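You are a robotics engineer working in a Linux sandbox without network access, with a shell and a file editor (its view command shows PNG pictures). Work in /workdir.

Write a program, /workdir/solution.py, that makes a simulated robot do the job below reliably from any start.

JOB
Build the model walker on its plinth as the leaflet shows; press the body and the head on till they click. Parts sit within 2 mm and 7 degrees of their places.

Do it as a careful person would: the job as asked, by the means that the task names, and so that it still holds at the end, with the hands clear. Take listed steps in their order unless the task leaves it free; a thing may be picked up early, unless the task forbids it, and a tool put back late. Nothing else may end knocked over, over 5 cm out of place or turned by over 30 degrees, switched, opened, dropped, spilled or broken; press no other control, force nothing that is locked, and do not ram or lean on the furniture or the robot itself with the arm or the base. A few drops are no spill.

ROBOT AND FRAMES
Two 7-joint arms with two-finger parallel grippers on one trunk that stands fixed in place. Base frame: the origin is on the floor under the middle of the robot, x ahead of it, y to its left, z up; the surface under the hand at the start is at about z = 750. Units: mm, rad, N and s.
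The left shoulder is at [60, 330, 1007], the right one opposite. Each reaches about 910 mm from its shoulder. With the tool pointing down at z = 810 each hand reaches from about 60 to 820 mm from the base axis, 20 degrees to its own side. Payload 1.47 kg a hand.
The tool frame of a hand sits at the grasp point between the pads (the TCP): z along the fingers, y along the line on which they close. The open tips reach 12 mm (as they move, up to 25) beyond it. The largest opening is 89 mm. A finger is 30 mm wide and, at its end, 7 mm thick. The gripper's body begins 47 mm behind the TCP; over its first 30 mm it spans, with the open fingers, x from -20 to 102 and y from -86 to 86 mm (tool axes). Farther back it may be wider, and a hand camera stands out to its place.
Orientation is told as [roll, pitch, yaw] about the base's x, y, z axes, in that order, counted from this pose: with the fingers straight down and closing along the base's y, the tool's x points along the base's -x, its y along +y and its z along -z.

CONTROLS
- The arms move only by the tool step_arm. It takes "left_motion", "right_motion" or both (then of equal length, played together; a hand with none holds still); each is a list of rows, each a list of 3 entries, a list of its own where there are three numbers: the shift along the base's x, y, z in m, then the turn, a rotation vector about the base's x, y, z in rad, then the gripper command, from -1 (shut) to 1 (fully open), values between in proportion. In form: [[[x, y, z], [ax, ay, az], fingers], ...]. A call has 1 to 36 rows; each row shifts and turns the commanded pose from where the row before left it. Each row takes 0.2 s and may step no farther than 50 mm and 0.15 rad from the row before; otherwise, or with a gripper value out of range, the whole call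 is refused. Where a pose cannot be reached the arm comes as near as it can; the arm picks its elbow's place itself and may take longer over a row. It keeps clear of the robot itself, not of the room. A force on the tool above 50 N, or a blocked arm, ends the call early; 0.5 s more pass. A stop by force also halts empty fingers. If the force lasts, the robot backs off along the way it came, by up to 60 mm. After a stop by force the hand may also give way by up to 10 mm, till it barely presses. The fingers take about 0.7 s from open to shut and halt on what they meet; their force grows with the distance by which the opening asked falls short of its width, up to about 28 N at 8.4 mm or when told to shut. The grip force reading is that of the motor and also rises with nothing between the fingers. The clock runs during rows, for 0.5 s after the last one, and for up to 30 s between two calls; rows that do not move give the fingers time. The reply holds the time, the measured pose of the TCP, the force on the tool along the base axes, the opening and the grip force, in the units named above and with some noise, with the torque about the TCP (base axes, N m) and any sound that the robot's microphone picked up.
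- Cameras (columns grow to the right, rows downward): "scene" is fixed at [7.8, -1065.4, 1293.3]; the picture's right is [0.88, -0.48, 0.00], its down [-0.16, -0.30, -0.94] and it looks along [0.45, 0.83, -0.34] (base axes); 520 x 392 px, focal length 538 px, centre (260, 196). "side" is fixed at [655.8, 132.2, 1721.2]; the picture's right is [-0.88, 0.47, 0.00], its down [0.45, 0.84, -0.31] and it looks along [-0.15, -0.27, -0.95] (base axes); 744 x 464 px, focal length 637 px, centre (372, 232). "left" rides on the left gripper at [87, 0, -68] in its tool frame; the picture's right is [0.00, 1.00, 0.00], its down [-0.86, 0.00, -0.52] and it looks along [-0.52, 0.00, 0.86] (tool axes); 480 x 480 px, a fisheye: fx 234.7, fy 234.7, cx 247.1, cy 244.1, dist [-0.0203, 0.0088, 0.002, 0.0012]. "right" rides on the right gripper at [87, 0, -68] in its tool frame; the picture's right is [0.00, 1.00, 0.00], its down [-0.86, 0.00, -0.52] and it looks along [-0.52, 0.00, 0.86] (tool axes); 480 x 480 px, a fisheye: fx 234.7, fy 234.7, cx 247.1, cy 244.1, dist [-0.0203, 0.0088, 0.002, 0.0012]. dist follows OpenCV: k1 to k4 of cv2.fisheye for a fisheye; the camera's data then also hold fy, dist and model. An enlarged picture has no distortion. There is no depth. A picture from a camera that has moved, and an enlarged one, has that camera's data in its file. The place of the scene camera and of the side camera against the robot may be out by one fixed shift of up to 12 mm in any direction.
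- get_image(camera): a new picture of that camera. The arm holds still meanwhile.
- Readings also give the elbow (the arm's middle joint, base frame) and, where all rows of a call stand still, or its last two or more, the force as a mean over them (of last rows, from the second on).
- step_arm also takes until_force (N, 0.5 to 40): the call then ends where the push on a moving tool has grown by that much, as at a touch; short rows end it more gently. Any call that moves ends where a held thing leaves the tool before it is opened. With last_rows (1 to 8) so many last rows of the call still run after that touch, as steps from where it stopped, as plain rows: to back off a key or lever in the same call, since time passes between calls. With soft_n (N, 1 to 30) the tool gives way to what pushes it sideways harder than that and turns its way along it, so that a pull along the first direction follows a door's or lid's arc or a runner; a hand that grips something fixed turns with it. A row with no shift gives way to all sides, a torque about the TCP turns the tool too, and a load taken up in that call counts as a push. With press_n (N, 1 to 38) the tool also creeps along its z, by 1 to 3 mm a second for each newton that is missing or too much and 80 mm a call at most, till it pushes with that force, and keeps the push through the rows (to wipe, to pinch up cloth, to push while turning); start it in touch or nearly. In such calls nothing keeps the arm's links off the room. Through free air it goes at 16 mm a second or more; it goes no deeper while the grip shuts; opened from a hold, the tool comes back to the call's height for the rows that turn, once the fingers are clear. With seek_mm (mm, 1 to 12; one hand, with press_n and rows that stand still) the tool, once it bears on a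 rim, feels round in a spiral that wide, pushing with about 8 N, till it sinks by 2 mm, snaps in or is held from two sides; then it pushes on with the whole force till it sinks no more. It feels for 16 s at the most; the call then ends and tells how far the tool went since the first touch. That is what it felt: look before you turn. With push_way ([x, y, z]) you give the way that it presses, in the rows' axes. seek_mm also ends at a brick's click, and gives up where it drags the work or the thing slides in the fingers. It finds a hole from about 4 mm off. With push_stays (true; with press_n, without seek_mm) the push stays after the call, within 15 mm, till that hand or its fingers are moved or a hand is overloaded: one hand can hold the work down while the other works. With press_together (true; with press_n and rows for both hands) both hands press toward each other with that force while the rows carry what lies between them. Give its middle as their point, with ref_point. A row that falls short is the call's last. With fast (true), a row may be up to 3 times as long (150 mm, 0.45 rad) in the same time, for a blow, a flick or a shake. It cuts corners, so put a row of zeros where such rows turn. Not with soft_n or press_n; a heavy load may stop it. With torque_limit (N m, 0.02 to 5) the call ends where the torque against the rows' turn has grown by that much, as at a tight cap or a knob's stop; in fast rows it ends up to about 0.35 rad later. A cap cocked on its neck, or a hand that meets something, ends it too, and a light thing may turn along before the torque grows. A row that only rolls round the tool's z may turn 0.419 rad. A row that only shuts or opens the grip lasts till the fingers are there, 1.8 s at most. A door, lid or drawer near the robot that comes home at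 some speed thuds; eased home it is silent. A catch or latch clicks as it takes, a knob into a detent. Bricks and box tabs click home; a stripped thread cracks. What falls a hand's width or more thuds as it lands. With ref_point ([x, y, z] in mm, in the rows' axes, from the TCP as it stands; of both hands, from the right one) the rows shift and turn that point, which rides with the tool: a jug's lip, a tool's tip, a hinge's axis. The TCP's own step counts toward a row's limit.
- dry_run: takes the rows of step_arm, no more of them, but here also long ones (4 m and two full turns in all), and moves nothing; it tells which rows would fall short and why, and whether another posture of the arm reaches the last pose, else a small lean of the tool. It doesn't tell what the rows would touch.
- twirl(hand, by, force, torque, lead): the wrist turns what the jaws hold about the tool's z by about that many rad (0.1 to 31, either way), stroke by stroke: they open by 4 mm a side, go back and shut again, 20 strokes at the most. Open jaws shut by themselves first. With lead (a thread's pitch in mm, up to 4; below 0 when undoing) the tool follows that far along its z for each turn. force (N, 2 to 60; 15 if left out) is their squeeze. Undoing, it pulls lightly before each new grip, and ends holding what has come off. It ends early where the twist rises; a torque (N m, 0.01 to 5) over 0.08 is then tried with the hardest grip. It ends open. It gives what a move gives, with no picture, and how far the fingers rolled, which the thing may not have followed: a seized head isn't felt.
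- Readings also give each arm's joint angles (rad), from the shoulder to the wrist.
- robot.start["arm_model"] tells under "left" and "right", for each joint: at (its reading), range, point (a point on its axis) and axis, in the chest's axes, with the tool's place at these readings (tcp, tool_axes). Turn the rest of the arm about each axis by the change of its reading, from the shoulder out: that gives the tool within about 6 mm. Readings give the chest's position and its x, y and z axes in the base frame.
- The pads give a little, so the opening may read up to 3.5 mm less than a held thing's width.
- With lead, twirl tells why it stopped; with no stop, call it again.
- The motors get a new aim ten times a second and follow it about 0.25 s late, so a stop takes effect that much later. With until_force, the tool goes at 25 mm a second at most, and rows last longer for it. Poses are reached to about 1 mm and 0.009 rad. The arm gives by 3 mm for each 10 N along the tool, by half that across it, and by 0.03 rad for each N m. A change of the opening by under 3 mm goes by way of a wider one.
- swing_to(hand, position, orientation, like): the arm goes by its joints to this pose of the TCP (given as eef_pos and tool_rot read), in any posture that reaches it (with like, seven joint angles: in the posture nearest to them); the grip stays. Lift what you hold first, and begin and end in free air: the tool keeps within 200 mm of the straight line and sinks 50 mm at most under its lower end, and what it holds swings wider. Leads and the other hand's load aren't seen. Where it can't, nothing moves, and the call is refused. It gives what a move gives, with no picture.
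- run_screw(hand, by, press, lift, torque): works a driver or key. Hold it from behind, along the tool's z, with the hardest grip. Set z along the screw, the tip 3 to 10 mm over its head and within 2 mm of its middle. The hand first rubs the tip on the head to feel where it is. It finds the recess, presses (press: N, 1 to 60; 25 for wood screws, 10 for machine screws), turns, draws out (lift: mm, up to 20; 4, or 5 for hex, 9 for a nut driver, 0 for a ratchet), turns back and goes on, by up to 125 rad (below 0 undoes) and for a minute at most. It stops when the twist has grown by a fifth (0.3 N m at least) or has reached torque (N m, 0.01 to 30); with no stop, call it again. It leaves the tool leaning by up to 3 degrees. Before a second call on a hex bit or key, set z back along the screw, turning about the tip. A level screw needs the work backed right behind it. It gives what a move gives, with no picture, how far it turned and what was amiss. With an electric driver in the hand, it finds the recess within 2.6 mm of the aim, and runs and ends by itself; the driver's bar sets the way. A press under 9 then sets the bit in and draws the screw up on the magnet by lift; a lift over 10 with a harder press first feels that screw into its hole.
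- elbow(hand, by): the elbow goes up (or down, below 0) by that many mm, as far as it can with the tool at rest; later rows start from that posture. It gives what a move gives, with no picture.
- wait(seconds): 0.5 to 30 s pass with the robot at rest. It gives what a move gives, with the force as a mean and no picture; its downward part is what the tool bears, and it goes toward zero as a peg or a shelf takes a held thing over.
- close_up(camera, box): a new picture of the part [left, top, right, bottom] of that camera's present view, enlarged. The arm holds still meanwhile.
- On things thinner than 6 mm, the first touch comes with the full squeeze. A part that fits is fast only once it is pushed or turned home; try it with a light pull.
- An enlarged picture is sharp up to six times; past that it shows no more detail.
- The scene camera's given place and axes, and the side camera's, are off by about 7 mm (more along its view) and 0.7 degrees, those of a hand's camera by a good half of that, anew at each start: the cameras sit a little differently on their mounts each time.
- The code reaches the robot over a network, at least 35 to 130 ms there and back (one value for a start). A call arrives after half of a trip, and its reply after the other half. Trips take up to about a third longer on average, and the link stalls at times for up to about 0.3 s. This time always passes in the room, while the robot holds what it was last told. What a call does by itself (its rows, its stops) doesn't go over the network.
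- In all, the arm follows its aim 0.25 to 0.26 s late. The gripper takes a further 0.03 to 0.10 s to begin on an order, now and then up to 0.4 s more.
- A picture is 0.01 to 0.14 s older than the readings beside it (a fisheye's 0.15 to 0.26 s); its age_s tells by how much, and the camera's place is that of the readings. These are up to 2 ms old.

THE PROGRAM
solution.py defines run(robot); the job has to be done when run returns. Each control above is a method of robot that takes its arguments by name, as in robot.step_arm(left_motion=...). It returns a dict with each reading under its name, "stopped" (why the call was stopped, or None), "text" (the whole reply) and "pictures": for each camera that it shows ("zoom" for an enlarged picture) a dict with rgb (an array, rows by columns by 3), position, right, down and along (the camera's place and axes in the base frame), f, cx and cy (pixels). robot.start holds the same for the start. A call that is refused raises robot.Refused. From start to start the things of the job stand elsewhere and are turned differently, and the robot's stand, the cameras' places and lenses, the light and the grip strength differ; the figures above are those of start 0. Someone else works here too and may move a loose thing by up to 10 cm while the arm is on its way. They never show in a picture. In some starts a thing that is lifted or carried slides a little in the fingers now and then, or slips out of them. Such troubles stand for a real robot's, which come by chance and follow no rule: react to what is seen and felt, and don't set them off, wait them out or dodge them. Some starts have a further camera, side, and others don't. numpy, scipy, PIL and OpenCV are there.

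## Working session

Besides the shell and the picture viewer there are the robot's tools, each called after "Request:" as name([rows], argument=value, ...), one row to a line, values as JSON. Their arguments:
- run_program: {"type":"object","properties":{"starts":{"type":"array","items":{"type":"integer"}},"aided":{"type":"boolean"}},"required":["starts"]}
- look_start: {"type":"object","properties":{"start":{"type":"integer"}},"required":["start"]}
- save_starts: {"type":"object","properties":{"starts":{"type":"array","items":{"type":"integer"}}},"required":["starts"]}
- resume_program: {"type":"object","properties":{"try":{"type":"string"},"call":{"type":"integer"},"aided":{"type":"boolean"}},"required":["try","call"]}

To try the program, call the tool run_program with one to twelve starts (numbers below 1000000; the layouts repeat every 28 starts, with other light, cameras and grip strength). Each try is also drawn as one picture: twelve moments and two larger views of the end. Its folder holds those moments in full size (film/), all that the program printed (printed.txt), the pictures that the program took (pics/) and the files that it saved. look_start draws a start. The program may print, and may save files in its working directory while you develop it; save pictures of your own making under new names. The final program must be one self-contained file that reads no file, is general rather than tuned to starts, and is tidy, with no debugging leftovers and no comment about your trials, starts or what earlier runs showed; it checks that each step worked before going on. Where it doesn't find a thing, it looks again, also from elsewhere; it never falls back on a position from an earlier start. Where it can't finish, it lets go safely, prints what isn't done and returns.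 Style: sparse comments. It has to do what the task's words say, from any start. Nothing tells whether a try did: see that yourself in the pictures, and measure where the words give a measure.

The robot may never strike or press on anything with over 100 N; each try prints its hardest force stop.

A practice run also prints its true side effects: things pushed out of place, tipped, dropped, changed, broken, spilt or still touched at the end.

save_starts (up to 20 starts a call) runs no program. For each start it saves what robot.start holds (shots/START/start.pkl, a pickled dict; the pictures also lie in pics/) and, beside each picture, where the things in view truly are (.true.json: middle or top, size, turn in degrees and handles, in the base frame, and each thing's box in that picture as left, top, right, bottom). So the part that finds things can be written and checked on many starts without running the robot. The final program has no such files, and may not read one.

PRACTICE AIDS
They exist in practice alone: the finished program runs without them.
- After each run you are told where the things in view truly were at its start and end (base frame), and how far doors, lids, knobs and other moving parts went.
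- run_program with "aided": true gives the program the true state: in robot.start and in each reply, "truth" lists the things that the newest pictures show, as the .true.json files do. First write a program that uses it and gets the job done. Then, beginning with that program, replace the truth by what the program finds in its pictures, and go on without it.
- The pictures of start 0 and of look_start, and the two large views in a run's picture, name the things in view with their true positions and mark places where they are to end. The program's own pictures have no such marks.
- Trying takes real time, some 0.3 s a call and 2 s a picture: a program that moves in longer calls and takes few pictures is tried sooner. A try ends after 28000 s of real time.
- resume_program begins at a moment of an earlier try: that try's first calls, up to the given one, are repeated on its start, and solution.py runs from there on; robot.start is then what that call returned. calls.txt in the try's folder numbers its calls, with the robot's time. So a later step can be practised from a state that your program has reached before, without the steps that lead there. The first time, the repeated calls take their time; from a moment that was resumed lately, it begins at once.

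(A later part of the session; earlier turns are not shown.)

```bash
cd /workdir; python3 -c "
import json,glob,pickle
for s in range(28):
    th={}
    d=pickle.load(open(f'shots/{s}/start.pkl','rb'))
    for f in glob.glob(f'shots/{s}/pics/*.true.json'):
        for t in json.load(open(f))['things']:
            th[(t['name'],tuple(t['centre']))]=t
    print('== start',s,list(d['pictures']),d['left_eef_pos'],d['right_eef_pos'],d['chest position'])
    for k in sorted(th):
        t=th[k]; print('   ',t['name'],t['centre'],t['size'],t['yaw'],t['tilt'],t['foot_top_z'], {a:b for a,b in t.items() if a not in ('name','centre','size','yaw','tilt','foot_top_z','box')} or '')
"
```

```text
== start 0 ['scene', 'right', 'left', 'side'] [447.6, 117.3, 1039.0] [367.0, -136.2, 1089.4] [0.0, -0.0, 1007.1]
    claw arm [585.0, -242.0, 784.0] [29.0, 49.0, 51.0] 48.0 0 [759.0, 810.0] 
    cream project board [600.0, -79.0, 754.0] [480.0, 260.0, 9.0] -90.0 0 [750.0, 759.0] 
    display plinth [541.0, 130.0, 775.0] [116.0, 84.0, 32.0] 76.0 0 [759.0, 791.0] 
    drill arm [666.0, -304.0, 784.0] [29.0, 51.0, 51.0] 13.0 0 [759.0, 810.0] 
    engine pack [483.0, -30.0, 782.0] [34.0, 21.0, 47.0] -170.0 0 [759.0, 806.0] 
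    walker body [486.0, -197.0, 785.0] [50.0, 48.0, 52.0] -15.0 0 [759.0, 811.0] 
    walker head [449.0, 29.0, 761.0] [24.0, 23.0, 21.0] 83.0 90 [750.0, 773.0] 
    walker hip block [372.0, -290.0, 765.0] [49.0, 30.0, 31.0] -94.0 0 [750.0, 781.0] 
    walker leg [674.0, -140.0, 792.0] [23.0, 42.0, 67.0] 63.0 0 [759.0, 826.0] 
    walker leg [689.0, -221.0, 792.0] [23.0, 42.0, 67.0] -62.0 0 [759.0, 826.0] 
== start 1 ['scene', 'right', 'left', 'side'] [441.3, 139.6, 1021.2] [430.7, -169.1, 1038.1] [-0.1, 0.1, 1006.8]
    claw arm [739.0, -63.0, 784.0] [29.0, 49.0, 51.0] -106.0 0 [759.0, 810.0] 
    cream project board [648.0, -43.0, 754.0] [480.0, 260.0, 9.0] -95.0 0 [750.0, 759.0] 
    display plinth [543.0, -106.0, 775.0] [116.0, 84.0, 32.0] -162.0 0 [759.0, 791.0] 
    drill arm [492.0, 80.0, 761.0] [29.0, 51.0, 51.0] 5.0 74 [739.0, 782.0] 
    engine pack [564.0, 2.0, 782.0] [34.0, 21.0, 47.0] -44.0 0 [759.0, 806.0] 
    walker body [738.0, 224.0, 780.0] [50.0, 48.0, 52.0] -7.0 50 [745.0, 815.0] 
    walker head [648.0, 292.0, 760.0] [24.0, 23.0, 21.0] -178.0 0 [750.0, 771.0] 
    walker hip block [590.0, -288.0, 772.0] [49.0, 30.0, 31.0] -135.0 15 [750.0, 795.0] 
    walker leg [557.0, 180.0, 792.0] [23.0, 42.0, 67.0] -1.0 0 [759.0, 826.0] 
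    walker leg [731.0, -211.0, 792.0] [23.0, 42.0, 67.0] 160.0 0 [759.0, 826.0] 
== start 2 ['scene', 'right', 'left', 'side'] [412.0, 211.1, 1024.3] [376.9, -107.0, 1078.7] [0.0, 0.0, 1007.0]
    claw arm [747.0, -17.0, 761.0] [29.0, 49.0, 51.0] -1.0 74 [739.0, 782.0] 
    cream project board [585.0, -18.0, 754.0] [480.0, 260.0, 9.0] -88.0 0 [750.0, 759.0] 
    display plinth [577.0, 76.0, 775.0] [116.0, 84.0, 32.0] 73.0 0 [759.0, 791.0] 
    drill arm [674.0, -113.0, 784.0] [29.0, 51.0, 51.0] 68.0 0 [759.0, 810.0] 
    engine pack [706.0, 133.0, 782.0] [34.0, 21.0, 47.0] -83.0 0 [759.0, 806.0] 
    walker body [650.0, -285.0, 775.0] [50.0, 48.0, 52.0] 21.0 69 [743.0, 807.0] 
    walker head [436.0, -101.0, 762.0] [24.0, 23.0, 21.0] -13.0 90 [750.0, 774.0] 
    walker hip block [474.0, -162.0, 774.0] [49.0, 30.0, 31.0] 144.0 0 [759.0, 790.0] 
    walker leg [455.0, 32.0, 792.0] [23.0, 42.0, 67.0] -9.0 0 [759.0, 826.0] 
    walker leg [496.0, 178.0, 792.0] [23.0, 42.0, 67.0] 82.0 0 [759.0, 826.0] 
== start 3 ['scene', 'right', 'left', 'side'] [383.1, 80.5, 1067.7] [452.2, -227.8, 1093.9] [-0.1, -0.1, 1006.9]
    claw arm [480.0, 43.0, 774.0] [29.0, 49.0, 51.0] 97.0 88 [749.0, 800.0] 
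    cream project board [655.0, -150.0, 754.0] [480.0, 260.0, 9.0] -90.0 0 [750.0, 759.0] 
    display plinth [589.0, -158.0, 775.0] [116.0, 84.0, 32.0] -174.0 0 [759.0, 791.0] 
    drill arm [810.0, 15.0, 768.0] [29.0, 51.0, 51.0] -180.0 52 [741.0, 796.0] 
    engine pack [505.0, -47.0, 773.0] [34.0, 21.0, 47.0] 41.0 0 [750.0, 797.0] 
    walker body [596.0, -438.0, 776.0] [50.0, 48.0, 52.0] 163.0 0 [750.0, 802.0] 
    walker head [630.0, 148.0, 760.0] [24.0, 23.0, 21.0] -147.0 0 [750.0, 771.0] 
    walker hip block [696.0, -407.0, 771.0] [49.0, 30.0, 31.0] -147.0 13 [750.0, 792.0] 
    walker leg [501.0, -255.0, 783.0] [23.0, 42.0, 67.0] -137.0 0 [750.0, 817.0] 
    walker leg [659.0, -17.0, 792.0] [23.0, 42.0, 67.0] -11.0 0 [759.0, 826.0] 
== start 4 ['scene', 'right', 'left', 'side'] [506.1, 22.5, 1033.9] [468.8, -460.0, 1017.7] [0.0, -0.0, 1007.1]
    claw arm [754.0, 131.0, 784.0] [29.0, 49.0, 51.0] -79.0 0 [759.0, 810.0] 
    cream project board [694.0, -73.0, 754.0] [480.0, 260.0, 9.0] -91.0 0 [750.0, 759.0] 
    display plinth [538.0, -260.0, 773.0] [116.0, 84.0, 32.0] -12.0 6 [750.0, 795.0] 
    drill arm [540.0, 28.0, 761.0] [29.0, 51.0, 51.0] -1.0 74 [739.0, 782.0] 
    engine pack [841.0, -6.0, 778.0] [34.0, 21.0, 47.0] 41.0 18 [750.0, 807.0] 
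    walker body [591.0, 114.0, 785.0] [50.0, 48.0, 52.0] 52.0 0 [759.0, 811.0] 
    walker head [672.0, -267.0, 769.0] [24.0, 23.0, 21.0] -105.0 0 [759.0, 780.0] 
    walker hip block [547.0, -40.0, 770.0] [49.0, 30.0, 31.0] -105.0 25 [748.0, 791.0] 
    walker leg [667.0, -359.0, 783.0] [23.0, 42.0, 67.0] -95.0 0 [750.0, 817.0] 
    walker leg [729.0, -194.0, 792.0] [23.0, 42.0, 67.0] 62.0 0 [759.0, 826.0] 
== start 5 ['scene', 'right', 'left', 'side'] [429.9, 171.2, 1069.4] [425.2, -182.7, 1071.8] [0.0, -0.0, 1007.2]
    claw arm [771.0, -153.0, 784.0] [29.0, 49.0, 51.0] 96.0 0 [759.0, 810.0] 
    cream project board [664.0, 39.0, 754.0] [480.0, 260.0, 9.0] -90.0 0 [750.0, 759.0] 
    display plinth [678.0, -55.0, 775.0] [116.0, 84.0, 32.0] 36.0 0 [759.0, 791.0] 
    drill arm [617.0, -220.0, 775.0] [29.0, 51.0, 51.0] 121.0 0 [750.0, 801.0] 
    engine pack [494.0, 82.0, 773.0] [34.0, 21.0, 47.0] 70.0 0 [750.0, 797.0] 
    walker body [714.0, 298.0, 782.0] [50.0, 48.0, 52.0] -17.0 24 [747.0, 816.0] 
    walker head [688.0, 225.0, 769.0] [24.0, 23.0, 21.0] -101.0 0 [759.0, 780.0] 
    walker hip block [519.0, 139.0, 771.0] [49.0, 30.0, 31.0] -172.0 14 [750.0, 793.0] 
    walker leg [620.0, 271.0, 792.0] [23.0, 42.0, 67.0] -139.0 0 [759.0, 826.0] 
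    walker leg [769.0, 210.0, 792.0] [23.0, 42.0, 67.0] 92.0 0 [759.0, 826.0] 
== start 6 ['scene', 'right', 'left', 'side'] [462.5, -12.5, 1104.4] [458.2, -452.6, 1082.8] [-0.0, -0.0, 1007.1]
    claw arm [690.0, 65.0, 784.0] [29.0, 49.0, 51.0] -46.0 0 [759.0, 810.0] 
    cream project board [588.0, -119.0, 754.0] [480.0, 260.0, 9.0] -92.0 0 [750.0, 759.0] 
    display plinth [501.0, -91.0, 775.0] [116.0, 84.0, 32.0] -92.0 0 [759.0, 791.0] 
    drill arm [580.0, -259.0, 784.0] [29.0, 51.0, 51.0] -119.0 0 [759.0, 810.0] 
    engine pack [630.0, 4.0, 782.0] [34.0, 21.0, 47.0] -1.0 0 [759.0, 806.0] 
    walker body [673.0, -83.0, 785.0] [50.0, 48.0, 52.0] 106.0 0 [759.0, 811.0] 
    walker head [583.0, -354.0, 769.0] [24.0, 23.0, 21.0] -90.0 0 [759.0, 780.0] 
    walker hip block [672.0, -158.0, 774.0] [49.0, 30.0, 31.0] 120.0 0 [759.0, 790.0] 
    walker leg [420.0, -328.0, 783.0] [23.0, 42.0, 67.0] 52.0 0 [750.0, 817.0] 
    walker leg [595.0, 56.0, 792.0] [23.0, 42.0, 67.0] 6.0 0 [759.0, 826.0] 
== start 7 ['scene', 'right', 'left', 'side'] [387.3, 57.3, 1089.4] [457.9, -442.8, 1076.5] [-0.1, -0.1, 1006.9]
    claw arm [511.0, -29.0, 784.0] [29.0, 49.0, 51.0] 44.0 0 [759.0, 810.0] 
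    display plinth [663.0, -45.0, 775.0] [116.0, 84.0, 32.0] 154.0 0 [759.0, 791.0] 
    drill arm [430.0, -390.0, 775.0] [29.0, 51.0, 51.0] 57.0 0 [750.0, 801.0] 
    engine pack [701.0, -204.0, 782.0] [34.0, 21.0, 47.0] -15.0 0 [759.0, 806.0] 
    walker body [499.0, -203.0, 785.0] [50.0, 48.0, 52.0] -7.0 0 [759.0, 811.0] 
    walker head [645.0, -244.0, 769.0] [24.0, 23.0, 21.0] -4.0 0 [759.0, 780.0] 
    walker hip block [650.0, -366.0, 774.0] [49.0, 30.0, 31.0] 90.0 0 [759.0, 790.0] 
    walker leg [549.0, -300.0, 792.0] [23.0, 42.0, 67.0] 89.0 0 [759.0, 826.0] 
    walker leg [667.0, 80.0, 792.0] [23.0, 42.0, 67.0] -90.0 0 [759.0, 826.0] 
== start 8 ['scene', 'right', 'left', 'side'] [357.9, 159.3, 1103.9] [357.0, -160.9, 1092.1] [0.2, -0.0, 1006.9]
    claw arm [386.0, 146.0, 775.0] [29.0, 49.0, 51.0] 168.0 0 [750.0, 801.0] 
    cream project board [607.0, -20.0, 754.0] [480.0, 260.0, 9.0] -90.0 0 [750.0, 759.0] 
    display plinth [441.0, 10.0, 771.0] [116.0, 84.0, 32.0] 84.0 6 [750.0, 792.0] 
    drill arm [641.0, -288.0, 775.0] [29.0, 51.0, 51.0] 166.0 88 [749.0, 802.0] 
    engine pack [569.0, 263.0, 773.0] [34.0, 21.0, 47.0] -58.0 0 [750.0, 797.0] 
    walker body [618.0, 156.0, 785.0] [50.0, 48.0, 52.0] 89.0 0 [759.0, 811.0] 
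    walker head [464.0, 215.0, 765.0] [24.0, 23.0, 21.0] -89.0 30 [750.0, 780.0] 
    walker hip block [496.0, -157.0, 774.0] [49.0, 30.0, 31.0] 1.0 0 [759.0, 790.0] 
    walker leg [519.0, 197.0, 792.0] [23.0, 42.0, 67.0] -16.0 0 [759.0, 826.0] 
    walker leg [562.0, -10.0, 792.0] [23.0, 42.0, 67.0] 168.0 0 [759.0, 826.0] 
== start 9 ['scene', 'right', 'left', 'side'] [451.0, 666.8, 1026.6] [340.8, -192.7, 1109.6] [0.0, -0.1, 1007.0]
    claw arm [619.0, 90.0, 784.0] [29.0, 49.0, 51.0] -91.0 0 [759.0, 810.0] 
    display plinth [738.0, -108.0, 775.0] [116.0, 84.0, 32.0] -171.0 0 [759.0, 791.0] 
    drill arm [628.0, -136.0, 784.0] [29.0, 51.0, 51.0] 171.0 0 [759.0, 810.0] 
    engine pack [560.0, 211.0, 782.0] [34.0, 21.0, 47.0] 177.0 0 [759.0, 806.0] 
    walker body [765.0, 203.0, 785.0] [50.0, 48.0, 52.0] -12.0 0 [759.0, 811.0] 
    walker head [690.0, 200.0, 769.0] [24.0, 23.0, 21.0] 65.0 0 [759.0, 780.0] 
    walker hip block [694.0, -17.0, 774.0] [49.0, 30.0, 31.0] -170.0 0 [759.0, 790.0] 
    walker leg [648.0, 133.0, 792.0] [23.0, 42.0, 67.0] -108.0 0 [759.0, 826.0] 
    walker leg [676.0, -207.0, 792.0] [23.0, 42.0, 67.0] 80.0 0 [759.0, 826.0] 
== start 10 ['scene', 'right', 'left', 'side'] [421.2, 191.6, 1050.5] [353.0, -603.1, 1102.3] [0.1, -0.1, 1007.0]
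    claw arm [744.0, -162.0, 784.0] [29.0, 49.0, 51.0] 57.0 0 [759.0, 810.0] 
    display plinth [597.0, 142.0, 775.0] [116.0, 84.0, 32.0] 64.0 7 [750.0, 800.0] 
    drill arm [544.0, -125.0, 784.0] [29.0, 51.0, 51.0] 38.0 0 [759.0, 810.0] 
    engine pack [486.0, 66.0, 773.0] [34.0, 21.0, 47.0] 18.0 0 [750.0, 797.0] 
    walker body [674.0, -336.0, 785.0] [50.0, 48.0, 52.0] 28.0 0 [759.0, 811.0] 
    walker head [614.0, -14.0, 769.0] [24.0, 23.0, 21.0] -61.0 0 [759.0, 780.0] 
    walker hip block [647.0, -117.0, 774.0] [49.0, 30.0, 31.0] 46.0 0 [759.0, 790.0] 
    walker leg [531.0, -245.0, 792.0] [23.0, 42.0, 67.0] -54.0 0 [759.0, 826.0] 
    walker leg [635.0, -223.0, 792.0] [23.0, 42.0, 67.0] 77.0 0 [759.0, 826.0] 
== start 11 ['scene', 'right', 'left', 'side'] [360.3, 153.7, 1108.7] [363.5, -145.9, 1102.7] [-0.0, 0.2, 1006.9]
    claw arm [706.0, 215.0, 784.0] [29.0, 49.0, 51.0] 134.0 0 [759.0, 810.0] 
    cream project board [605.0, 0.0, 754.0] [480.0, 260.0, 9.0] -90.0 0 [750.0, 759.0] 
    display plinth [480.0, 86.0, 775.0] [116.0, 84.0, 32.0] -17.0 0 [759.0, 791.0] 
    drill arm [762.0, -149.0, 788.0] [29.0, 51.0, 51.0] -68.0 54 [749.0, 827.0] 
    engine pack [483.0, -69.0, 782.0] [34.0, 21.0, 47.0] 35.0 0 [759.0, 806.0] 
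    walker body [552.0, -34.0, 785.0] [50.0, 48.0, 52.0] 132.0 0 [759.0, 811.0] 
    walker head [453.0, 281.0, 760.0] [24.0, 23.0, 21.0] -13.0 0 [750.0, 771.0] 
    walker hip block [459.0, -188.0, 770.0] [49.0, 30.0, 31.0] 82.0 23 [750.0, 790.0] 
    walker leg [563.0, -306.0, 783.0] [23.0, 42.0, 67.0] -62.0 0 [750.0, 817.0] 
    walker leg [620.0, 205.0, 792.0] [23.0, 42.0, 67.0] -80.0 0 [759.0, 826.0] 
== start 12 ['scene', 'right', 'left', 'side'] [420.2, 194.1, 1015.4] [380.7, -91.7, 1087.9] [0.1, 0.2, 1007.1]
    claw arm [434.0, 9.0, 775.0] [29.0, 49.0, 51.0] 163.0 0 [750.0, 801.0] 
    cream project board [607.0, 36.0, 754.0] [480.0, 260.0, 9.0] -90.0 0 [750.0, 759.0] 
    display plinth [510.0, 192.0, 775.0] [116.0, 84.0, 32.0] 171.0 0 [759.0, 791.0] 
    drill arm [471.0, -237.0, 775.0] [29.0, 51.0, 51.0] -98.0 0 [750.0, 801.0] 
    engine pack [520.0, 276.0, 782.0] [34.0, 21.0, 47.0] 113.0 0 [759.0, 806.0] 
    walker body [557.0, -142.0, 785.0] [50.0, 48.0, 52.0] -90.0 0 [759.0, 811.0] 
    walker head [494.0, -107.0, 769.0] [24.0, 23.0, 21.0] 104.0 0 [759.0, 780.0] 
    walker hip block [626.0, -116.0, 774.0] [49.0, 30.0, 31.0] 141.0 0 [759.0, 790.0] 
    walker leg [497.0, -32.0, 792.0] [23.0, 42.0, 67.0] 30.0 0 [759.0, 826.0] 
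    walker leg [685.0, -27.0, 792.0] [23.0, 42.0, 67.0] 37.0 0 [759.0, 826.0] 
== start 13 ['scene', 'right', 'left', 'side'] [420.7, 329.1, 1059.6] [506.2, -589.3, 1018.6] [0.0, -0.0, 1006.8]
    claw arm [410.0, 176.0, 775.0] [29.0, 49.0, 51.0] -101.0 0 [750.0, 801.0] 
    display plinth [464.0, 276.0, 773.0] [116.0, 84.0, 32.0] 15.0 6 [750.0, 795.0] 
    drill arm [563.0, 161.0, 784.0] [29.0, 51.0, 51.0] -132.0 0 [759.0, 810.0] 
    engine pack [739.0, 205.0, 782.0] [34.0, 21.0, 47.0] -130.0 0 [759.0, 806.0] 
    walker body [713.0, -52.0, 785.0] [50.0, 48.0, 52.0] -65.0 0 [759.0, 811.0] 
    walker head [727.0, 77.0, 769.0] [24.0, 23.0, 21.0] -51.0 0 [759.0, 780.0] 
    walker hip block [686.0, -197.0, 773.0] [49.0, 30.0, 31.0] 113.0 16 [750.0, 795.0] 
    walker leg [459.0, -34.0, 783.0] [23.0, 42.0, 67.0] -38.0 0 [750.0, 817.0] 
    walker leg [578.0, -183.0, 792.0] [23.0, 42.0, 67.0] -21.0 0 [759.0, 826.0] 
== start 14 ['scene', 'right', 'left', 'side'] [441.2, 139.3, 1016.5] [345.1, -184.9, 1107.7] [0.0, -0.0, 1006.9]
    claw arm [721.0, -94.0, 784.0] [29.0, 49.0, 51.0] 44.0 0 [759.0, 810.0] 
    cream project board [661.0, 3.0, 754.0] [480.0, 260.0, 9.0] -90.0 0 [750.0, 759.0] 
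    display plinth [570.0, -48.0, 775.0] [116.0, 84.0, 32.0] -134.0 0 [759.0, 791.0] 
    drill arm [679.0, -207.0, 784.0] [29.0, 51.0, 51.0] 169.0 0 [759.0, 810.0] 
    engine pack [512.0, 88.0, 778.0] [34.0, 21.0, 47.0] -178.0 18 [750.0, 805.0] 
    walker body [742.0, 151.0, 785.0] [50.0, 48.0, 52.0] 148.0 0 [759.0, 811.0] 
    walker head [789.0, -128.0, 769.0] [24.0, 23.0, 21.0] 87.0 0 [759.0, 780.0] 
    walker hip block [755.0, -202.0, 774.0] [49.0, 30.0, 31.0] -155.0 0 [759.0, 790.0] 
    walker leg [536.0, 136.0, 792.0] [23.0, 42.0, 67.0] 9.0 0 [759.0, 826.0] 
    walker leg [648.0, 184.0, 792.0] [23.0, 42.0, 67.0] 50.0 0 [759.0, 826.0] 
== start 15 ['scene', 'right', 'left', 'side'] [449.1, 111.7, 1051.2] [418.3, -198.2, 1048.1] [-0.0, 0.1, 1007.1]
    claw arm [525.0, 209.0, 780.0] [29.0, 49.0, 51.0] 28.0 13 [750.0, 810.0] 
    cream project board [605.0, -50.0, 754.0] [480.0, 260.0, 9.0] -90.0 0 [750.0, 759.0] 
    display plinth [571.0, -68.0, 775.0] [116.0, 84.0, 32.0] 105.0 0 [759.0, 791.0] 
    drill arm [732.0, -112.0, 784.0] [29.0, 51.0, 51.0] 49.0 0 [759.0, 810.0] 
    engine pack [448.0, -38.0, 773.0] [34.0, 21.0, 47.0] 64.0 0 [750.0, 797.0] 
    walker body [666.0, 150.0, 785.0] [50.0, 48.0, 52.0] 126.0 0 [759.0, 811.0] 
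    walker head [514.0, 34.0, 769.0] [24.0, 23.0, 21.0] -161.0 0 [759.0, 780.0] 
    walker hip block [657.0, -351.0, 765.0] [49.0, 30.0, 31.0] -76.0 0 [750.0, 781.0] 
    walker leg [425.0, -92.0, 761.0] [23.0, 42.0, 67.0] 151.0 93 [747.0, 774.0] 
    walker leg [432.0, 118.0, 783.0] [23.0, 42.0, 67.0] -174.0 0 [750.0, 817.0] 
== start 16 ['scene', 'right', 'left', 'side'] [441.5, 139.0, 1015.1] [413.1, -208.8, 1090.8] [0.1, -0.1, 1007.0]
    claw arm [570.0, 273.0, 761.0] [29.0, 49.0, 51.0] 78.0 74 [739.0, 782.0] 
    cream project board [653.0, -4.0, 754.0] [480.0, 260.0, 9.0] -90.0 0 [750.0, 759.0] 
    display plinth [584.0, -10.0, 775.0] [116.0, 84.0, 32.0] -19.0 0 [759.0, 791.0] 
    drill arm [505.0, 152.0, 775.0] [29.0, 51.0, 51.0] -160.0 0 [750.0, 801.0] 
    engine pack [778.0, 131.0, 782.0] [34.0, 21.0, 47.0] 22.0 0 [759.0, 806.0] 
    walker body [773.0, -170.0, 785.0] [50.0, 48.0, 52.0] 148.0 0 [759.0, 811.0] 
    walker head [693.0, -237.0, 769.0] [24.0, 23.0, 21.0] -155.0 0 [759.0, 780.0] 
    walker hip block [593.0, 103.0, 774.0] [49.0, 30.0, 31.0] 134.0 0 [759.0, 790.0] 
    walker leg [438.0, -132.0, 783.0] [23.0, 42.0, 67.0] 161.0 0 [750.0, 817.0] 
    walker leg [646.0, -180.0, 792.0] [23.0, 42.0, 67.0] 124.0 0 [759.0, 826.0] 
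== start 17 ['scene', 'right', 'left', 'side'] [341.4, 191.9, 1110.6] [447.9, -116.0, 1049.4] [-0.2, 0.1, 1007.1]
    claw arm [566.0, 346.0, 775.0] [29.0, 49.0, 51.0] -36.0 0 [750.0, 801.0] 
    cream project board [605.0, 50.0, 754.0] [480.0, 260.0, 9.0] -90.0 0 [750.0, 759.0] 
    display plinth [494.0, 47.0, 775.0] [116.0, 84.0, 32.0] -45.0 0 [759.0, 791.0] 
    drill arm [451.0, -239.0, 775.0] [29.0, 51.0, 51.0] 64.0 0 [750.0, 801.0] 
    engine pack [659.0, 225.0, 782.0] [34.0, 21.0, 47.0] 170.0 0 [759.0, 806.0] 
    walker body [611.0, -164.0, 785.0] [50.0, 48.0, 52.0] -30.0 0 [759.0, 811.0] 
    walker head [680.0, 177.0, 769.0] [24.0, 23.0, 21.0] 94.0 0 [759.0, 780.0] 
    walker hip block [613.0, 42.0, 774.0] [49.0, 30.0, 31.0] -79.0 0 [759.0, 790.0] 
    walker leg [351.0, 219.0, 783.0] [23.0, 42.0, 67.0] 114.0 0 [750.0, 817.0] 
    walker leg [377.0, -123.0, 783.0] [23.0, 42.0, 67.0] 14.0 0 [750.0, 817.0] 
== start 18 ['scene', 'right', 'left', 'side'] [386.1, 65.5, 1080.6] [396.2, -239.0, 1049.9] [0.0, -0.1, 1007.2]
    claw arm [691.0, 120.0, 784.0] [29.0, 49.0, 51.0] 65.0 0 [759.0, 810.0] 
    cream project board [637.0, -91.0, 754.0] [480.0, 260.0, 9.0] -93.0 0 [750.0, 759.0] 
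    display plinth [647.0, -90.0, 775.0] [116.0, 84.0, 32.0] -49.0 0 [759.0, 791.0] 
    drill arm [585.0, -372.0, 775.0] [29.0, 51.0, 51.0] 148.0 0 [750.0, 801.0] 
    engine pack [809.0, 51.0, 760.0] [34.0, 21.0, 47.0] -69.0 90 [750.0, 771.0] 
    walker body [656.0, -310.0, 785.0] [50.0, 48.0, 52.0] 100.0 0 [759.0, 811.0] 
    walker head [573.0, -203.0, 769.0] [24.0, 23.0, 21.0] 56.0 0 [759.0, 780.0] 
    walker hip block [736.0, -298.0, 774.0] [49.0, 30.0, 31.0] -19.0 0 [759.0, 790.0] 
    walker leg [462.0, -40.0, 761.0] [23.0, 42.0, 67.0] 149.0 93 [747.0, 774.0] 
    walker leg [655.0, -220.0, 792.0] [23.0, 42.0, 67.0] 80.0 0 [759.0, 826.0] 
== start 19 ['scene', 'right', 'left', 'side'] [535.7, 28.1, 1008.9] [373.9, -272.7, 1109.5] [0.1, -0.0, 1007.0]
    claw arm [525.0, -17.0, 784.0] [29.0, 49.0, 51.0] 122.0 0 [759.0, 810.0] 
    cream project board [642.0, -154.0, 754.0] [480.0, 260.0, 9.0] -92.0 0 [750.0, 759.0] 
    display plinth [607.0, -153.0, 775.0] [116.0, 84.0, 32.0] -92.0 0 [759.0, 791.0] 
    drill arm [604.0, -442.0, 775.0] [29.0, 51.0, 51.0] -162.0 88 [749.0, 802.0] 
    engine pack [627.0, 137.0, 773.0] [34.0, 21.0, 47.0] -170.0 0 [750.0, 797.0] 
    walker body [653.0, -321.0, 785.0] [50.0, 48.0, 52.0] -75.0 0 [759.0, 811.0] 
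    walker head [592.0, -329.0, 769.0] [24.0, 23.0, 21.0] -25.0 0 [759.0, 780.0] 
    walker hip block [500.0, -175.0, 772.0] [49.0, 30.0, 31.0] -45.0 16 [749.0, 795.0] 
    walker leg [601.0, -36.0, 792.0] [23.0, 42.0, 67.0] -98.0 0 [759.0, 826.0] 
    walker leg [724.0, 77.0, 792.0] [23.0, 42.0, 67.0] 31.0 0 [759.0, 826.0] 
== start 20 ['scene', 'right', 'left', 'side'] [424.8, 183.4, 1034.7] [430.9, -168.6, 1009.5] [0.0, 0.1, 1007.1]
    claw arm [730.0, 176.0, 784.0] [29.0, 49.0, 51.0] 31.0 0 [759.0, 810.0] 
    cream project board [605.0, -29.0, 754.0] [480.0, 260.0, 9.0] -93.0 0 [750.0, 759.0] 
    display plinth [484.0, 44.0, 775.0] [116.0, 84.0, 32.0] -35.0 0 [759.0, 791.0] 
    drill arm [676.0, -117.0, 784.0] [29.0, 51.0, 51.0] 23.0 0 [759.0, 810.0] 
    engine pack [598.0, 175.0, 782.0] [34.0, 21.0, 47.0] 173.0 0 [759.0, 806.0] 
    walker body [623.0, 62.0, 785.0] [50.0, 48.0, 52.0] 114.0 0 [759.0, 811.0] 
    walker head [724.0, 120.0, 769.0] [24.0, 23.0, 21.0] 5.0 0 [759.0, 780.0] 
    walker hip block [498.0, -183.0, 774.0] [49.0, 30.0, 31.0] -128.0 0 [759.0, 790.0] 
    walker leg [436.0, -244.0, 783.0] [23.0, 42.0, 67.0] 50.0 0 [750.0, 817.0] 
    walker leg [476.0, -73.0, 792.0] [23.0, 42.0, 67.0] -153.0 0 [759.0, 826.0] 
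== start 21 ['scene', 'right', 'left', 'side'] [453.3, 93.9, 1007.2] [435.8, -424.7, 1029.9] [-0.1, -0.2, 1007.0]
    claw arm [579.0, 33.0, 784.0] [29.0, 49.0, 51.0] -63.0 0 [759.0, 810.0] 
    cream project board [585.0, -90.0, 754.0] [480.0, 260.0, 9.0] -90.0 0 [750.0, 759.0] 
    display plinth [470.0, -119.0, 775.0] [116.0, 84.0, 32.0] 174.0 0 [759.0, 791.0] 
    drill arm [626.0, -252.0, 784.0] [29.0, 51.0, 51.0] -157.0 0 [759.0, 810.0] 
    engine pack [709.0, 19.0, 782.0] [34.0, 21.0, 47.0] -6.0 0 [759.0, 806.0] 
    walker body [647.0, 116.0, 785.0] [50.0, 48.0, 52.0] 102.0 0 [759.0, 811.0] 
    walker head [573.0, -282.0, 769.0] [24.0, 23.0, 21.0] -138.0 0 [759.0, 780.0] 
    walker hip block [514.0, -341.0, 772.0] [49.0, 30.0, 31.0] -41.0 17 [749.0, 795.0] 
    walker leg [407.0, -51.0, 761.0] [23.0, 42.0, 67.0] 65.0 93 [747.0, 774.0] 
    walker leg [462.0, -231.0, 792.0] [23.0, 42.0, 67.0] -148.0 0 [759.0, 826.0] 
== start 22 ['scene', 'right', 'left', 'side'] [414.8, 204.9, 1074.8] [347.6, -180.6, 1103.2] [0.1, 0.2, 1006.9]
    claw arm [389.0, 187.0, 775.0] [29.0, 49.0, 51.0] -176.0 0 [750.0, 801.0] 
    cream project board [605.0, -100.0, 754.0] [480.0, 260.0, 9.0] -90.0 0 [750.0, 759.0] 
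    display plinth [524.0, -108.0, 775.0] [116.0, 84.0, 32.0] -15.0 0 [759.0, 791.0] 
    drill arm [708.0, -33.0, 784.0] [29.0, 51.0, 51.0] -77.0 0 [759.0, 810.0] 
    engine pack [571.0, 217.0, 773.0] [34.0, 21.0, 47.0] -132.0 0 [750.0, 797.0] 
    walker body [712.0, -224.0, 785.0] [50.0, 48.0, 52.0] 168.0 0 [759.0, 811.0] 
    walker head [601.0, 134.0, 769.0] [24.0, 23.0, 21.0] -92.0 0 [759.0, 780.0] 
    walker hip block [498.0, -415.0, 765.0] [49.0, 30.0, 31.0] -55.0 0 [750.0, 781.0] 
    walker leg [685.0, 128.0, 792.0] [23.0, 42.0, 67.0] 76.0 0 [759.0, 826.0] 
    walker leg [692.0, -150.0, 792.0] [23.0, 42.0, 67.0] -34.0 0 [759.0, 826.0] 
== start 23 ['scene', 'right', 'left', 'side'] [462.7, 12.1, 1056.5] [385.8, -368.9, 1051.3] [-0.1, 0.1, 1007.2]
    claw arm [704.0, -208.0, 784.0] [29.0, 49.0, 51.0] 103.0 0 [759.0, 810.0] 
    cream project board [616.0, -134.0, 754.0] [480.0, 260.0, 9.0] -91.0 0 [750.0, 759.0] 
    display plinth [396.0, -217.0, 766.0] [116.0, 84.0, 32.0] -88.0 0 [750.0, 782.0] 
    drill arm [705.0, -348.0, 784.0] [29.0, 51.0, 51.0] -34.0 0 [759.0, 810.0] 
    engine pack [531.0, -159.0, 782.0] [34.0, 21.0, 47.0] 52.0 0 [759.0, 806.0] 
    walker body [540.0, -15.0, 785.0] [50.0, 48.0, 52.0] -66.0 0 [759.0, 811.0] 
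    walker head [472.0, -332.0, 766.0] [24.0, 23.0, 21.0] -134.0 24 [750.0, 783.0] 
    walker hip block [564.0, -274.0, 774.0] [49.0, 30.0, 31.0] -75.0 0 [759.0, 790.0] 
    walker leg [527.0, -88.0, 792.0] [23.0, 42.0, 67.0] 23.0 0 [759.0, 826.0] 
    walker leg [672.0, 92.0, 792.0] [23.0, 42.0, 67.0] 106.0 0 [759.0, 826.0] 
== start 24 ['scene', 'right', 'left', 'side'] [367.6, 135.1, 1094.2] [383.8, -258.3, 1110.8] [0.1, -0.1, 1006.9]
    claw arm [736.0, -85.0, 784.0] [29.0, 49.0, 51.0] -22.0 0 [759.0, 810.0] 
    display plinth [472.0, 158.0, 766.0] [116.0, 84.0, 32.0] 82.0 0 [750.0, 782.0] 
    drill arm [736.0, -282.0, 784.0] [29.0, 51.0, 51.0] -140.0 0 [759.0, 810.0] 
    engine pack [591.0, -163.0, 782.0] [34.0, 21.0, 47.0] -31.0 0 [759.0, 806.0] 
    walker body [418.0, -78.0, 776.0] [50.0, 48.0, 52.0] 126.0 0 [750.0, 802.0] 
    walker head [673.0, 24.0, 769.0] [24.0, 23.0, 21.0] 86.0 0 [759.0, 780.0] 
    walker hip block [489.0, -177.0, 765.0] [49.0, 30.0, 31.0] 110.0 0 [750.0, 781.0] 
    walker leg [633.0, -333.0, 792.0] [23.0, 42.0, 67.0] -49.0 0 [759.0, 826.0] 
    walker leg [710.0, -152.0, 792.0] [23.0, 42.0, 67.0] -178.0 0 [759.0, 826.0] 
== start 25 ['scene', 'right', 'left', 'side'] [368.6, 132.7, 1103.7] [481.2, -231.8, 1008.3] [-0.1, 0.0, 1007.2]
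    claw arm [536.0, 113.0, 775.0] [29.0, 49.0, 51.0] -1.0 0 [750.0, 801.0] 
    cream project board [705.0, -50.0, 754.0] [480.0, 260.0, 9.0] -90.0 0 [750.0, 759.0] 
    display plinth [691.0, -148.0, 775.0] [116.0, 84.0, 32.0] 9.0 0 [759.0, 791.0] 
    drill arm [735.0, -264.0, 784.0] [29.0, 51.0, 51.0] 43.0 0 [759.0, 810.0] 
    engine pack [698.0, 55.0, 782.0] [34.0, 21.0, 47.0] -84.0 0 [759.0, 806.0] 
    walker body [827.0, 156.0, 785.0] [50.0, 48.0, 52.0] 119.0 0 [759.0, 811.0] 
    walker head [703.0, -27.0, 769.0] [24.0, 23.0, 21.0] 102.0 0 [759.0, 780.0] 
    walker hip block [649.0, -365.0, 765.0] [49.0, 30.0, 31.0] 125.0 0 [750.0, 781.0] 
    walker leg [507.0, -139.0, 783.0] [23.0, 42.0, 67.0] -178.0 0 [750.0, 817.0] 
    walker leg [585.0, -42.0, 792.0] [23.0, 42.0, 67.0] -148.0 0 [759.0, 826.0] 
== start 26 ['scene', 'right', 'left', 'side'] [387.1, 59.7, 1062.0] [382.9, -259.6, 1091.5] [0.0, -0.0, 1007.0]
    claw arm [681.0, -255.0, 784.0] [29.0, 49.0, 51.0] -169.0 0 [759.0, 810.0] 
    cream project board [663.0, -111.0, 754.0] [480.0, 260.0, 9.0] -90.0 0 [750.0, 759.0] 
    display plinth [510.0, -101.0, 773.0] [116.0, 84.0, 32.0] -161.0 6 [750.0, 795.0] 
    drill arm [465.0, -203.0, 775.0] [29.0, 51.0, 51.0] 154.0 0 [750.0, 801.0] 
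    engine pack [684.0, 89.0, 782.0] [34.0, 21.0, 47.0] 48.0 0 [759.0, 806.0] 
    walker body [509.0, -351.0, 780.0] [50.0, 48.0, 52.0] -176.0 12 [750.0, 811.0] 
    walker head [609.0, -231.0, 769.0] [24.0, 23.0, 21.0] 131.0 0 [759.0, 780.0] 
    walker hip block [557.0, 12.0, 774.0] [49.0, 30.0, 31.0] -6.0 0 [759.0, 790.0] 
    walker leg [718.0, -87.0, 792.0] [23.0, 42.0, 67.0] 124.0 0 [759.0, 826.0] 
    walker leg [776.0, -136.0, 792.0] [23.0, 42.0, 67.0] 99.0 0 [759.0, 826.0] 
== start 27 ['scene', 'right', 'left', 'side'] [446.8, 120.7, 1057.5] [408.9, -216.8, 1080.5] [-0.0, -0.1, 1007.1]
    claw arm [487.0, -98.0, 774.0] [29.0, 49.0, 51.0] 72.0 88 [749.0, 800.0] 
    cream project board [663.0, 9.0, 754.0] [480.0, 260.0, 9.0] -91.0 0 [750.0, 759.0] 
    display plinth [527.0, 19.0, 774.0] [116.0, 84.0, 32.0] -94.0 11 [750.0, 798.0] 
    drill arm [647.0, -305.0, 775.0] [29.0, 51.0, 51.0] 97.0 0 [750.0, 801.0] 
    engine pack [596.0, 265.0, 779.0] [34.0, 21.0, 47.0] -78.0 21 [750.0, 807.0] 
    walker body [746.0, 213.0, 785.0] [50.0, 48.0, 52.0] 44.0 0 [759.0, 811.0] 
    walker head [726.0, -62.0, 769.0] [24.0, 23.0, 21.0] -117.0 0 [759.0, 780.0] 
    walker hip block [593.0, -214.0, 774.0] [49.0, 30.0, 31.0] 134.0 0 [759.0, 790.0] 
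    walker leg [634.0, -132.0, 792.0] [23.0, 42.0, 67.0] 23.0 0 [759.0, 826.0] 
    walker leg [648.0, -61.0, 792.0] [23.0, 42.0, 67.0] -169.0 0 [759.0, 826.0] 
```

```bash
cd /workdir; cat > solution.py <<'EOF'
import numpy as np
def run(robot):
    print(robot.start.get('truth'))
    r = robot.close_up(camera='scene', box=[320, 100, 520, 300])
    print(r['text'])
    z = r['pictures']['zoom']
    print({k:(v.shape if k=='rgb' else v) for k,v in z.items()})
    r = robot.close_up(camera='right', box=[140, 310, 320, 440])
    z = r['pictures']['zoom']
    print({k:(v.shape if k=='rgb' else v) for k,v in z.items()})
    r = robot.close_up(camera='right', box=[160, 260, 260, 340])
    z = r['pictures']['zoom']
    print({k:(v.shape if k=='rgb' else v) for k,v in z.items()})
    r = robot.close_up(camera='left', box=[210, 180, 310, 280])
    z = r['pictures']['zoom']
    print({k:(v.shape if k=='rgb' else v) for k,v in z.items()})
    r = robot.close_up(camera='side', box=[0, 140, 270, 464])
    z = r['pictures']['zoom']
    print({k:(v.shape if k=='rgb' else v) for k,v in z.items()})
    print([m for m in dir(robot) if not m.startswith('_')])
EOF
```

```text
(no output)
```

Request:
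run_program(starts=[0], aided=true)

```text
start 0: the program ran to its end; ended at 1 s after 5 calls; force stops 0; side effects: none; picture: runs/004_start0/film.png
truly, at the start (base frame, mm): display plinth middle [541.0, 130.0, 775.0], turned 76.0 degrees; walker leg middle [689.0, -221.0, 792.0], turned -62.0 degrees; walker leg middle [674.0, -140.0, 792.0], turned 63.0 degrees; walker hip block middle [372.0, -290.0, 765.0], turned -94.0 degrees; engine pack middle [483.0, -30.0, 782.0], turned -170.0 degrees; claw arm middle [585.0, -242.0, 784.0], turned 48.0 degrees; drill arm middle [666.0, -304.0, 784.0], turned 13.0 degrees; walker body middle [486.0, -197.0, 785.0], turned -15.0 degrees; walker head middle [449.0, 29.0, 761.0], turned 83.0 degrees; cream project board middle [600.0, -79.0, 754.0], turned -90.0 degrees
truly, at the end (base frame, mm): display plinth middle [541.0, 130.0, 775.0], turned 76.0 degrees; walker leg middle [689.0, -221.0, 792.0], turned -62.0 degrees; walker leg middle [674.0, -140.0, 792.0], turned 63.0 degrees; walker hip block middle [372.0, -290.0, 765.0], turned -94.0 degrees; engine pack middle [483.0, -30.0, 782.0], turned -170.0 degrees; claw arm middle [585.0, -242.0, 784.0], turned 48.0 degrees; drill arm middle [666.0, -304.0, 784.0], turned 13.0 degrees; walker body middle [486.0, -197.0, 785.0], turned -15.0 degrees; walker head middle [449.0, 29.0, 761.0], turned 83.0 degrees; cream project board middle [600.0, -79.0, 754.0], turned -90.0 degrees
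 leg', 'centre': [674.0, -140.0, 792.0], 'size': [23.0, 42.0, 67.0], 'yaw': 63.0, 'tilt': 0, 'foot_top_z': [759.0, 826.0]}, {'name': 'walker hip block', 'centre': [372.0, -290.0, 765.0], 'size': [49.0, 30.0, 31.0], 'yaw': -94.0, 'tilt': 0, 'foot_top_z': [750.0, 781.0]}, {'name': 'engine pack', 'centre': [483.0, -30.0, 782.0], 'size': [34.0, 21.0, 47.0], 'yaw': -170.0, 'tilt': 0, 'foot_top_z': [759.0, 806.0]}, {'name': 'claw arm', 'centre': [585.0, -242.0, 784.0], 'size': [29.0, 49.0, 51.0], 'yaw': 48.0, 'tilt': 0, 'foot_top_z': [759.0, 810.0]}, {'name': 'drill arm', 'centre': [666.0, -304.0, 784.0], 'size': [29.0, 51.0, 51.0], 'yaw': 13.0, 'tilt': 0, 'foot_top_z': [759.0, 810.0]}, {'name': 'walker body', 'centre': [486.0, -197.0, 785.0], 'size': [50.0, 48.0, 52.0], 'yaw': -15.0, 'tilt': 0, 'foot_top_z': [759.0, 811.0]}, {'name': 'walker head', 'centre': [449.0, 29.0, 761.0], 'size': [24.0, 23.0, 21.0], 'yaw': 83.0, 'tilt': 90, 'foot_top_z': [750.0, 773.0]}, {'name': 'cream project board', 'centre': [600.0, -79.0, 754.0], 'size': [480.0, 260.0, 9.0], 'yaw': -90.0, 'tilt': 0, 'foot_top_z': [750.0, 759.0]}]
1.96 times; it has an f, cx and cy of its own
{'position': array([    7.8, -1065.4,  1293.3]), 'right': array([ 0.8779, -0.4788,  0.    ]), 'down': array([-0.1615, -0.2962, -0.9414]), 'along': array([ 0.4507,  0.8265, -0.3374]), 'f': 1055.5, 'cx': 10.4, 'cy': 188.2, 'age_s': 0.092, 'rgb': (392, 520, 3)}
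{'position': array([ 280.1, -136.2, 1157.7]), 'right': array([-7.e-04,  1.e+00,  9.e-04]), 'down': array([8.562e-01, 2.000e-04, 5.168e-01]), 'along': array([ 0.5168,  0.0012, -0.8562]), 'f': 427.4, 'cx': 292.4, 'cy': -89.7, 'age_s': 0.219, 'rgb': (480, 480, 3)}
{'position': array([ 280.1, -136.2, 1157.7]), 'right': array([-6.e-04,  1.e+00,  9.e-04]), 'down': array([8.562e-01, 1.000e-04, 5.167e-01]), 'along': array([ 0.5167,  0.0011, -0.8562]), 'f': 1010.0, 'cx': 420.6, 'cy': -26.4, 'age_s': 0.24, 'rgb': (480, 480, 3)}
{'position': array([ 360.3,  116.2, 1106.8]), 'right': array([-0.   ,  1.   ,  0.001]), 'down': array([ 8.566e-01, -5.000e-04,  5.161e-01]), 'along': array([ 5.161e-01,  8.000e-04, -8.566e-01]), 'f': 1074.4, 'cx': 176.2, 'cy': 309.4, 'age_s': 0.243, 'rgb': (480, 480, 3)}
{'position': array([ 655.8,  132.2, 1721.2]), 'right': array([-0.8825,  0.4703,  0.    ]), 'down': array([ 0.4474,  0.8394, -0.3086]), 'along': array([-0.1451, -0.2723, -0.9512]), 'f': 912.8, 'cx': 532.7, 'cy': 131.8, 'age_s': 0.098, 'rgb': (464, 744, 3)}
['Refused', 'start']
```

```bash
cd /workdir; ls -R runs/004_start0 | head -50; cat runs/004_start0/calls.txt
```

```text
runs/004_start0:
calls.txt
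film
film.png
pics
printed.txt
solution.py

runs/004_start0/film:
00_0s.png
01_0s.png
02_0s.png
03_0s.png
04_0s.png
05_0s.png
06_1s.png
07_1s.png
08_1s.png
09_1s.png
10_1s.png
11_1s.png

runs/004_start0/pics:
000_left.json
000_left.png
000_right.json
000_right.png
000_scene.json
000_scene.png
000_side.json
000_side.png
001_zoom.json
001_zoom.png
002_zoom.json
002_zoom.png
003_zoom.json
003_zoom.png
004_zoom.json
004_zoom.png
005_zoom.json
005_zoom.png
1 0.1 s close_up
2 0.2 s close_up
3 0.3 s close_up
4 0.5 s close_up
5 0.6 s close_up
```

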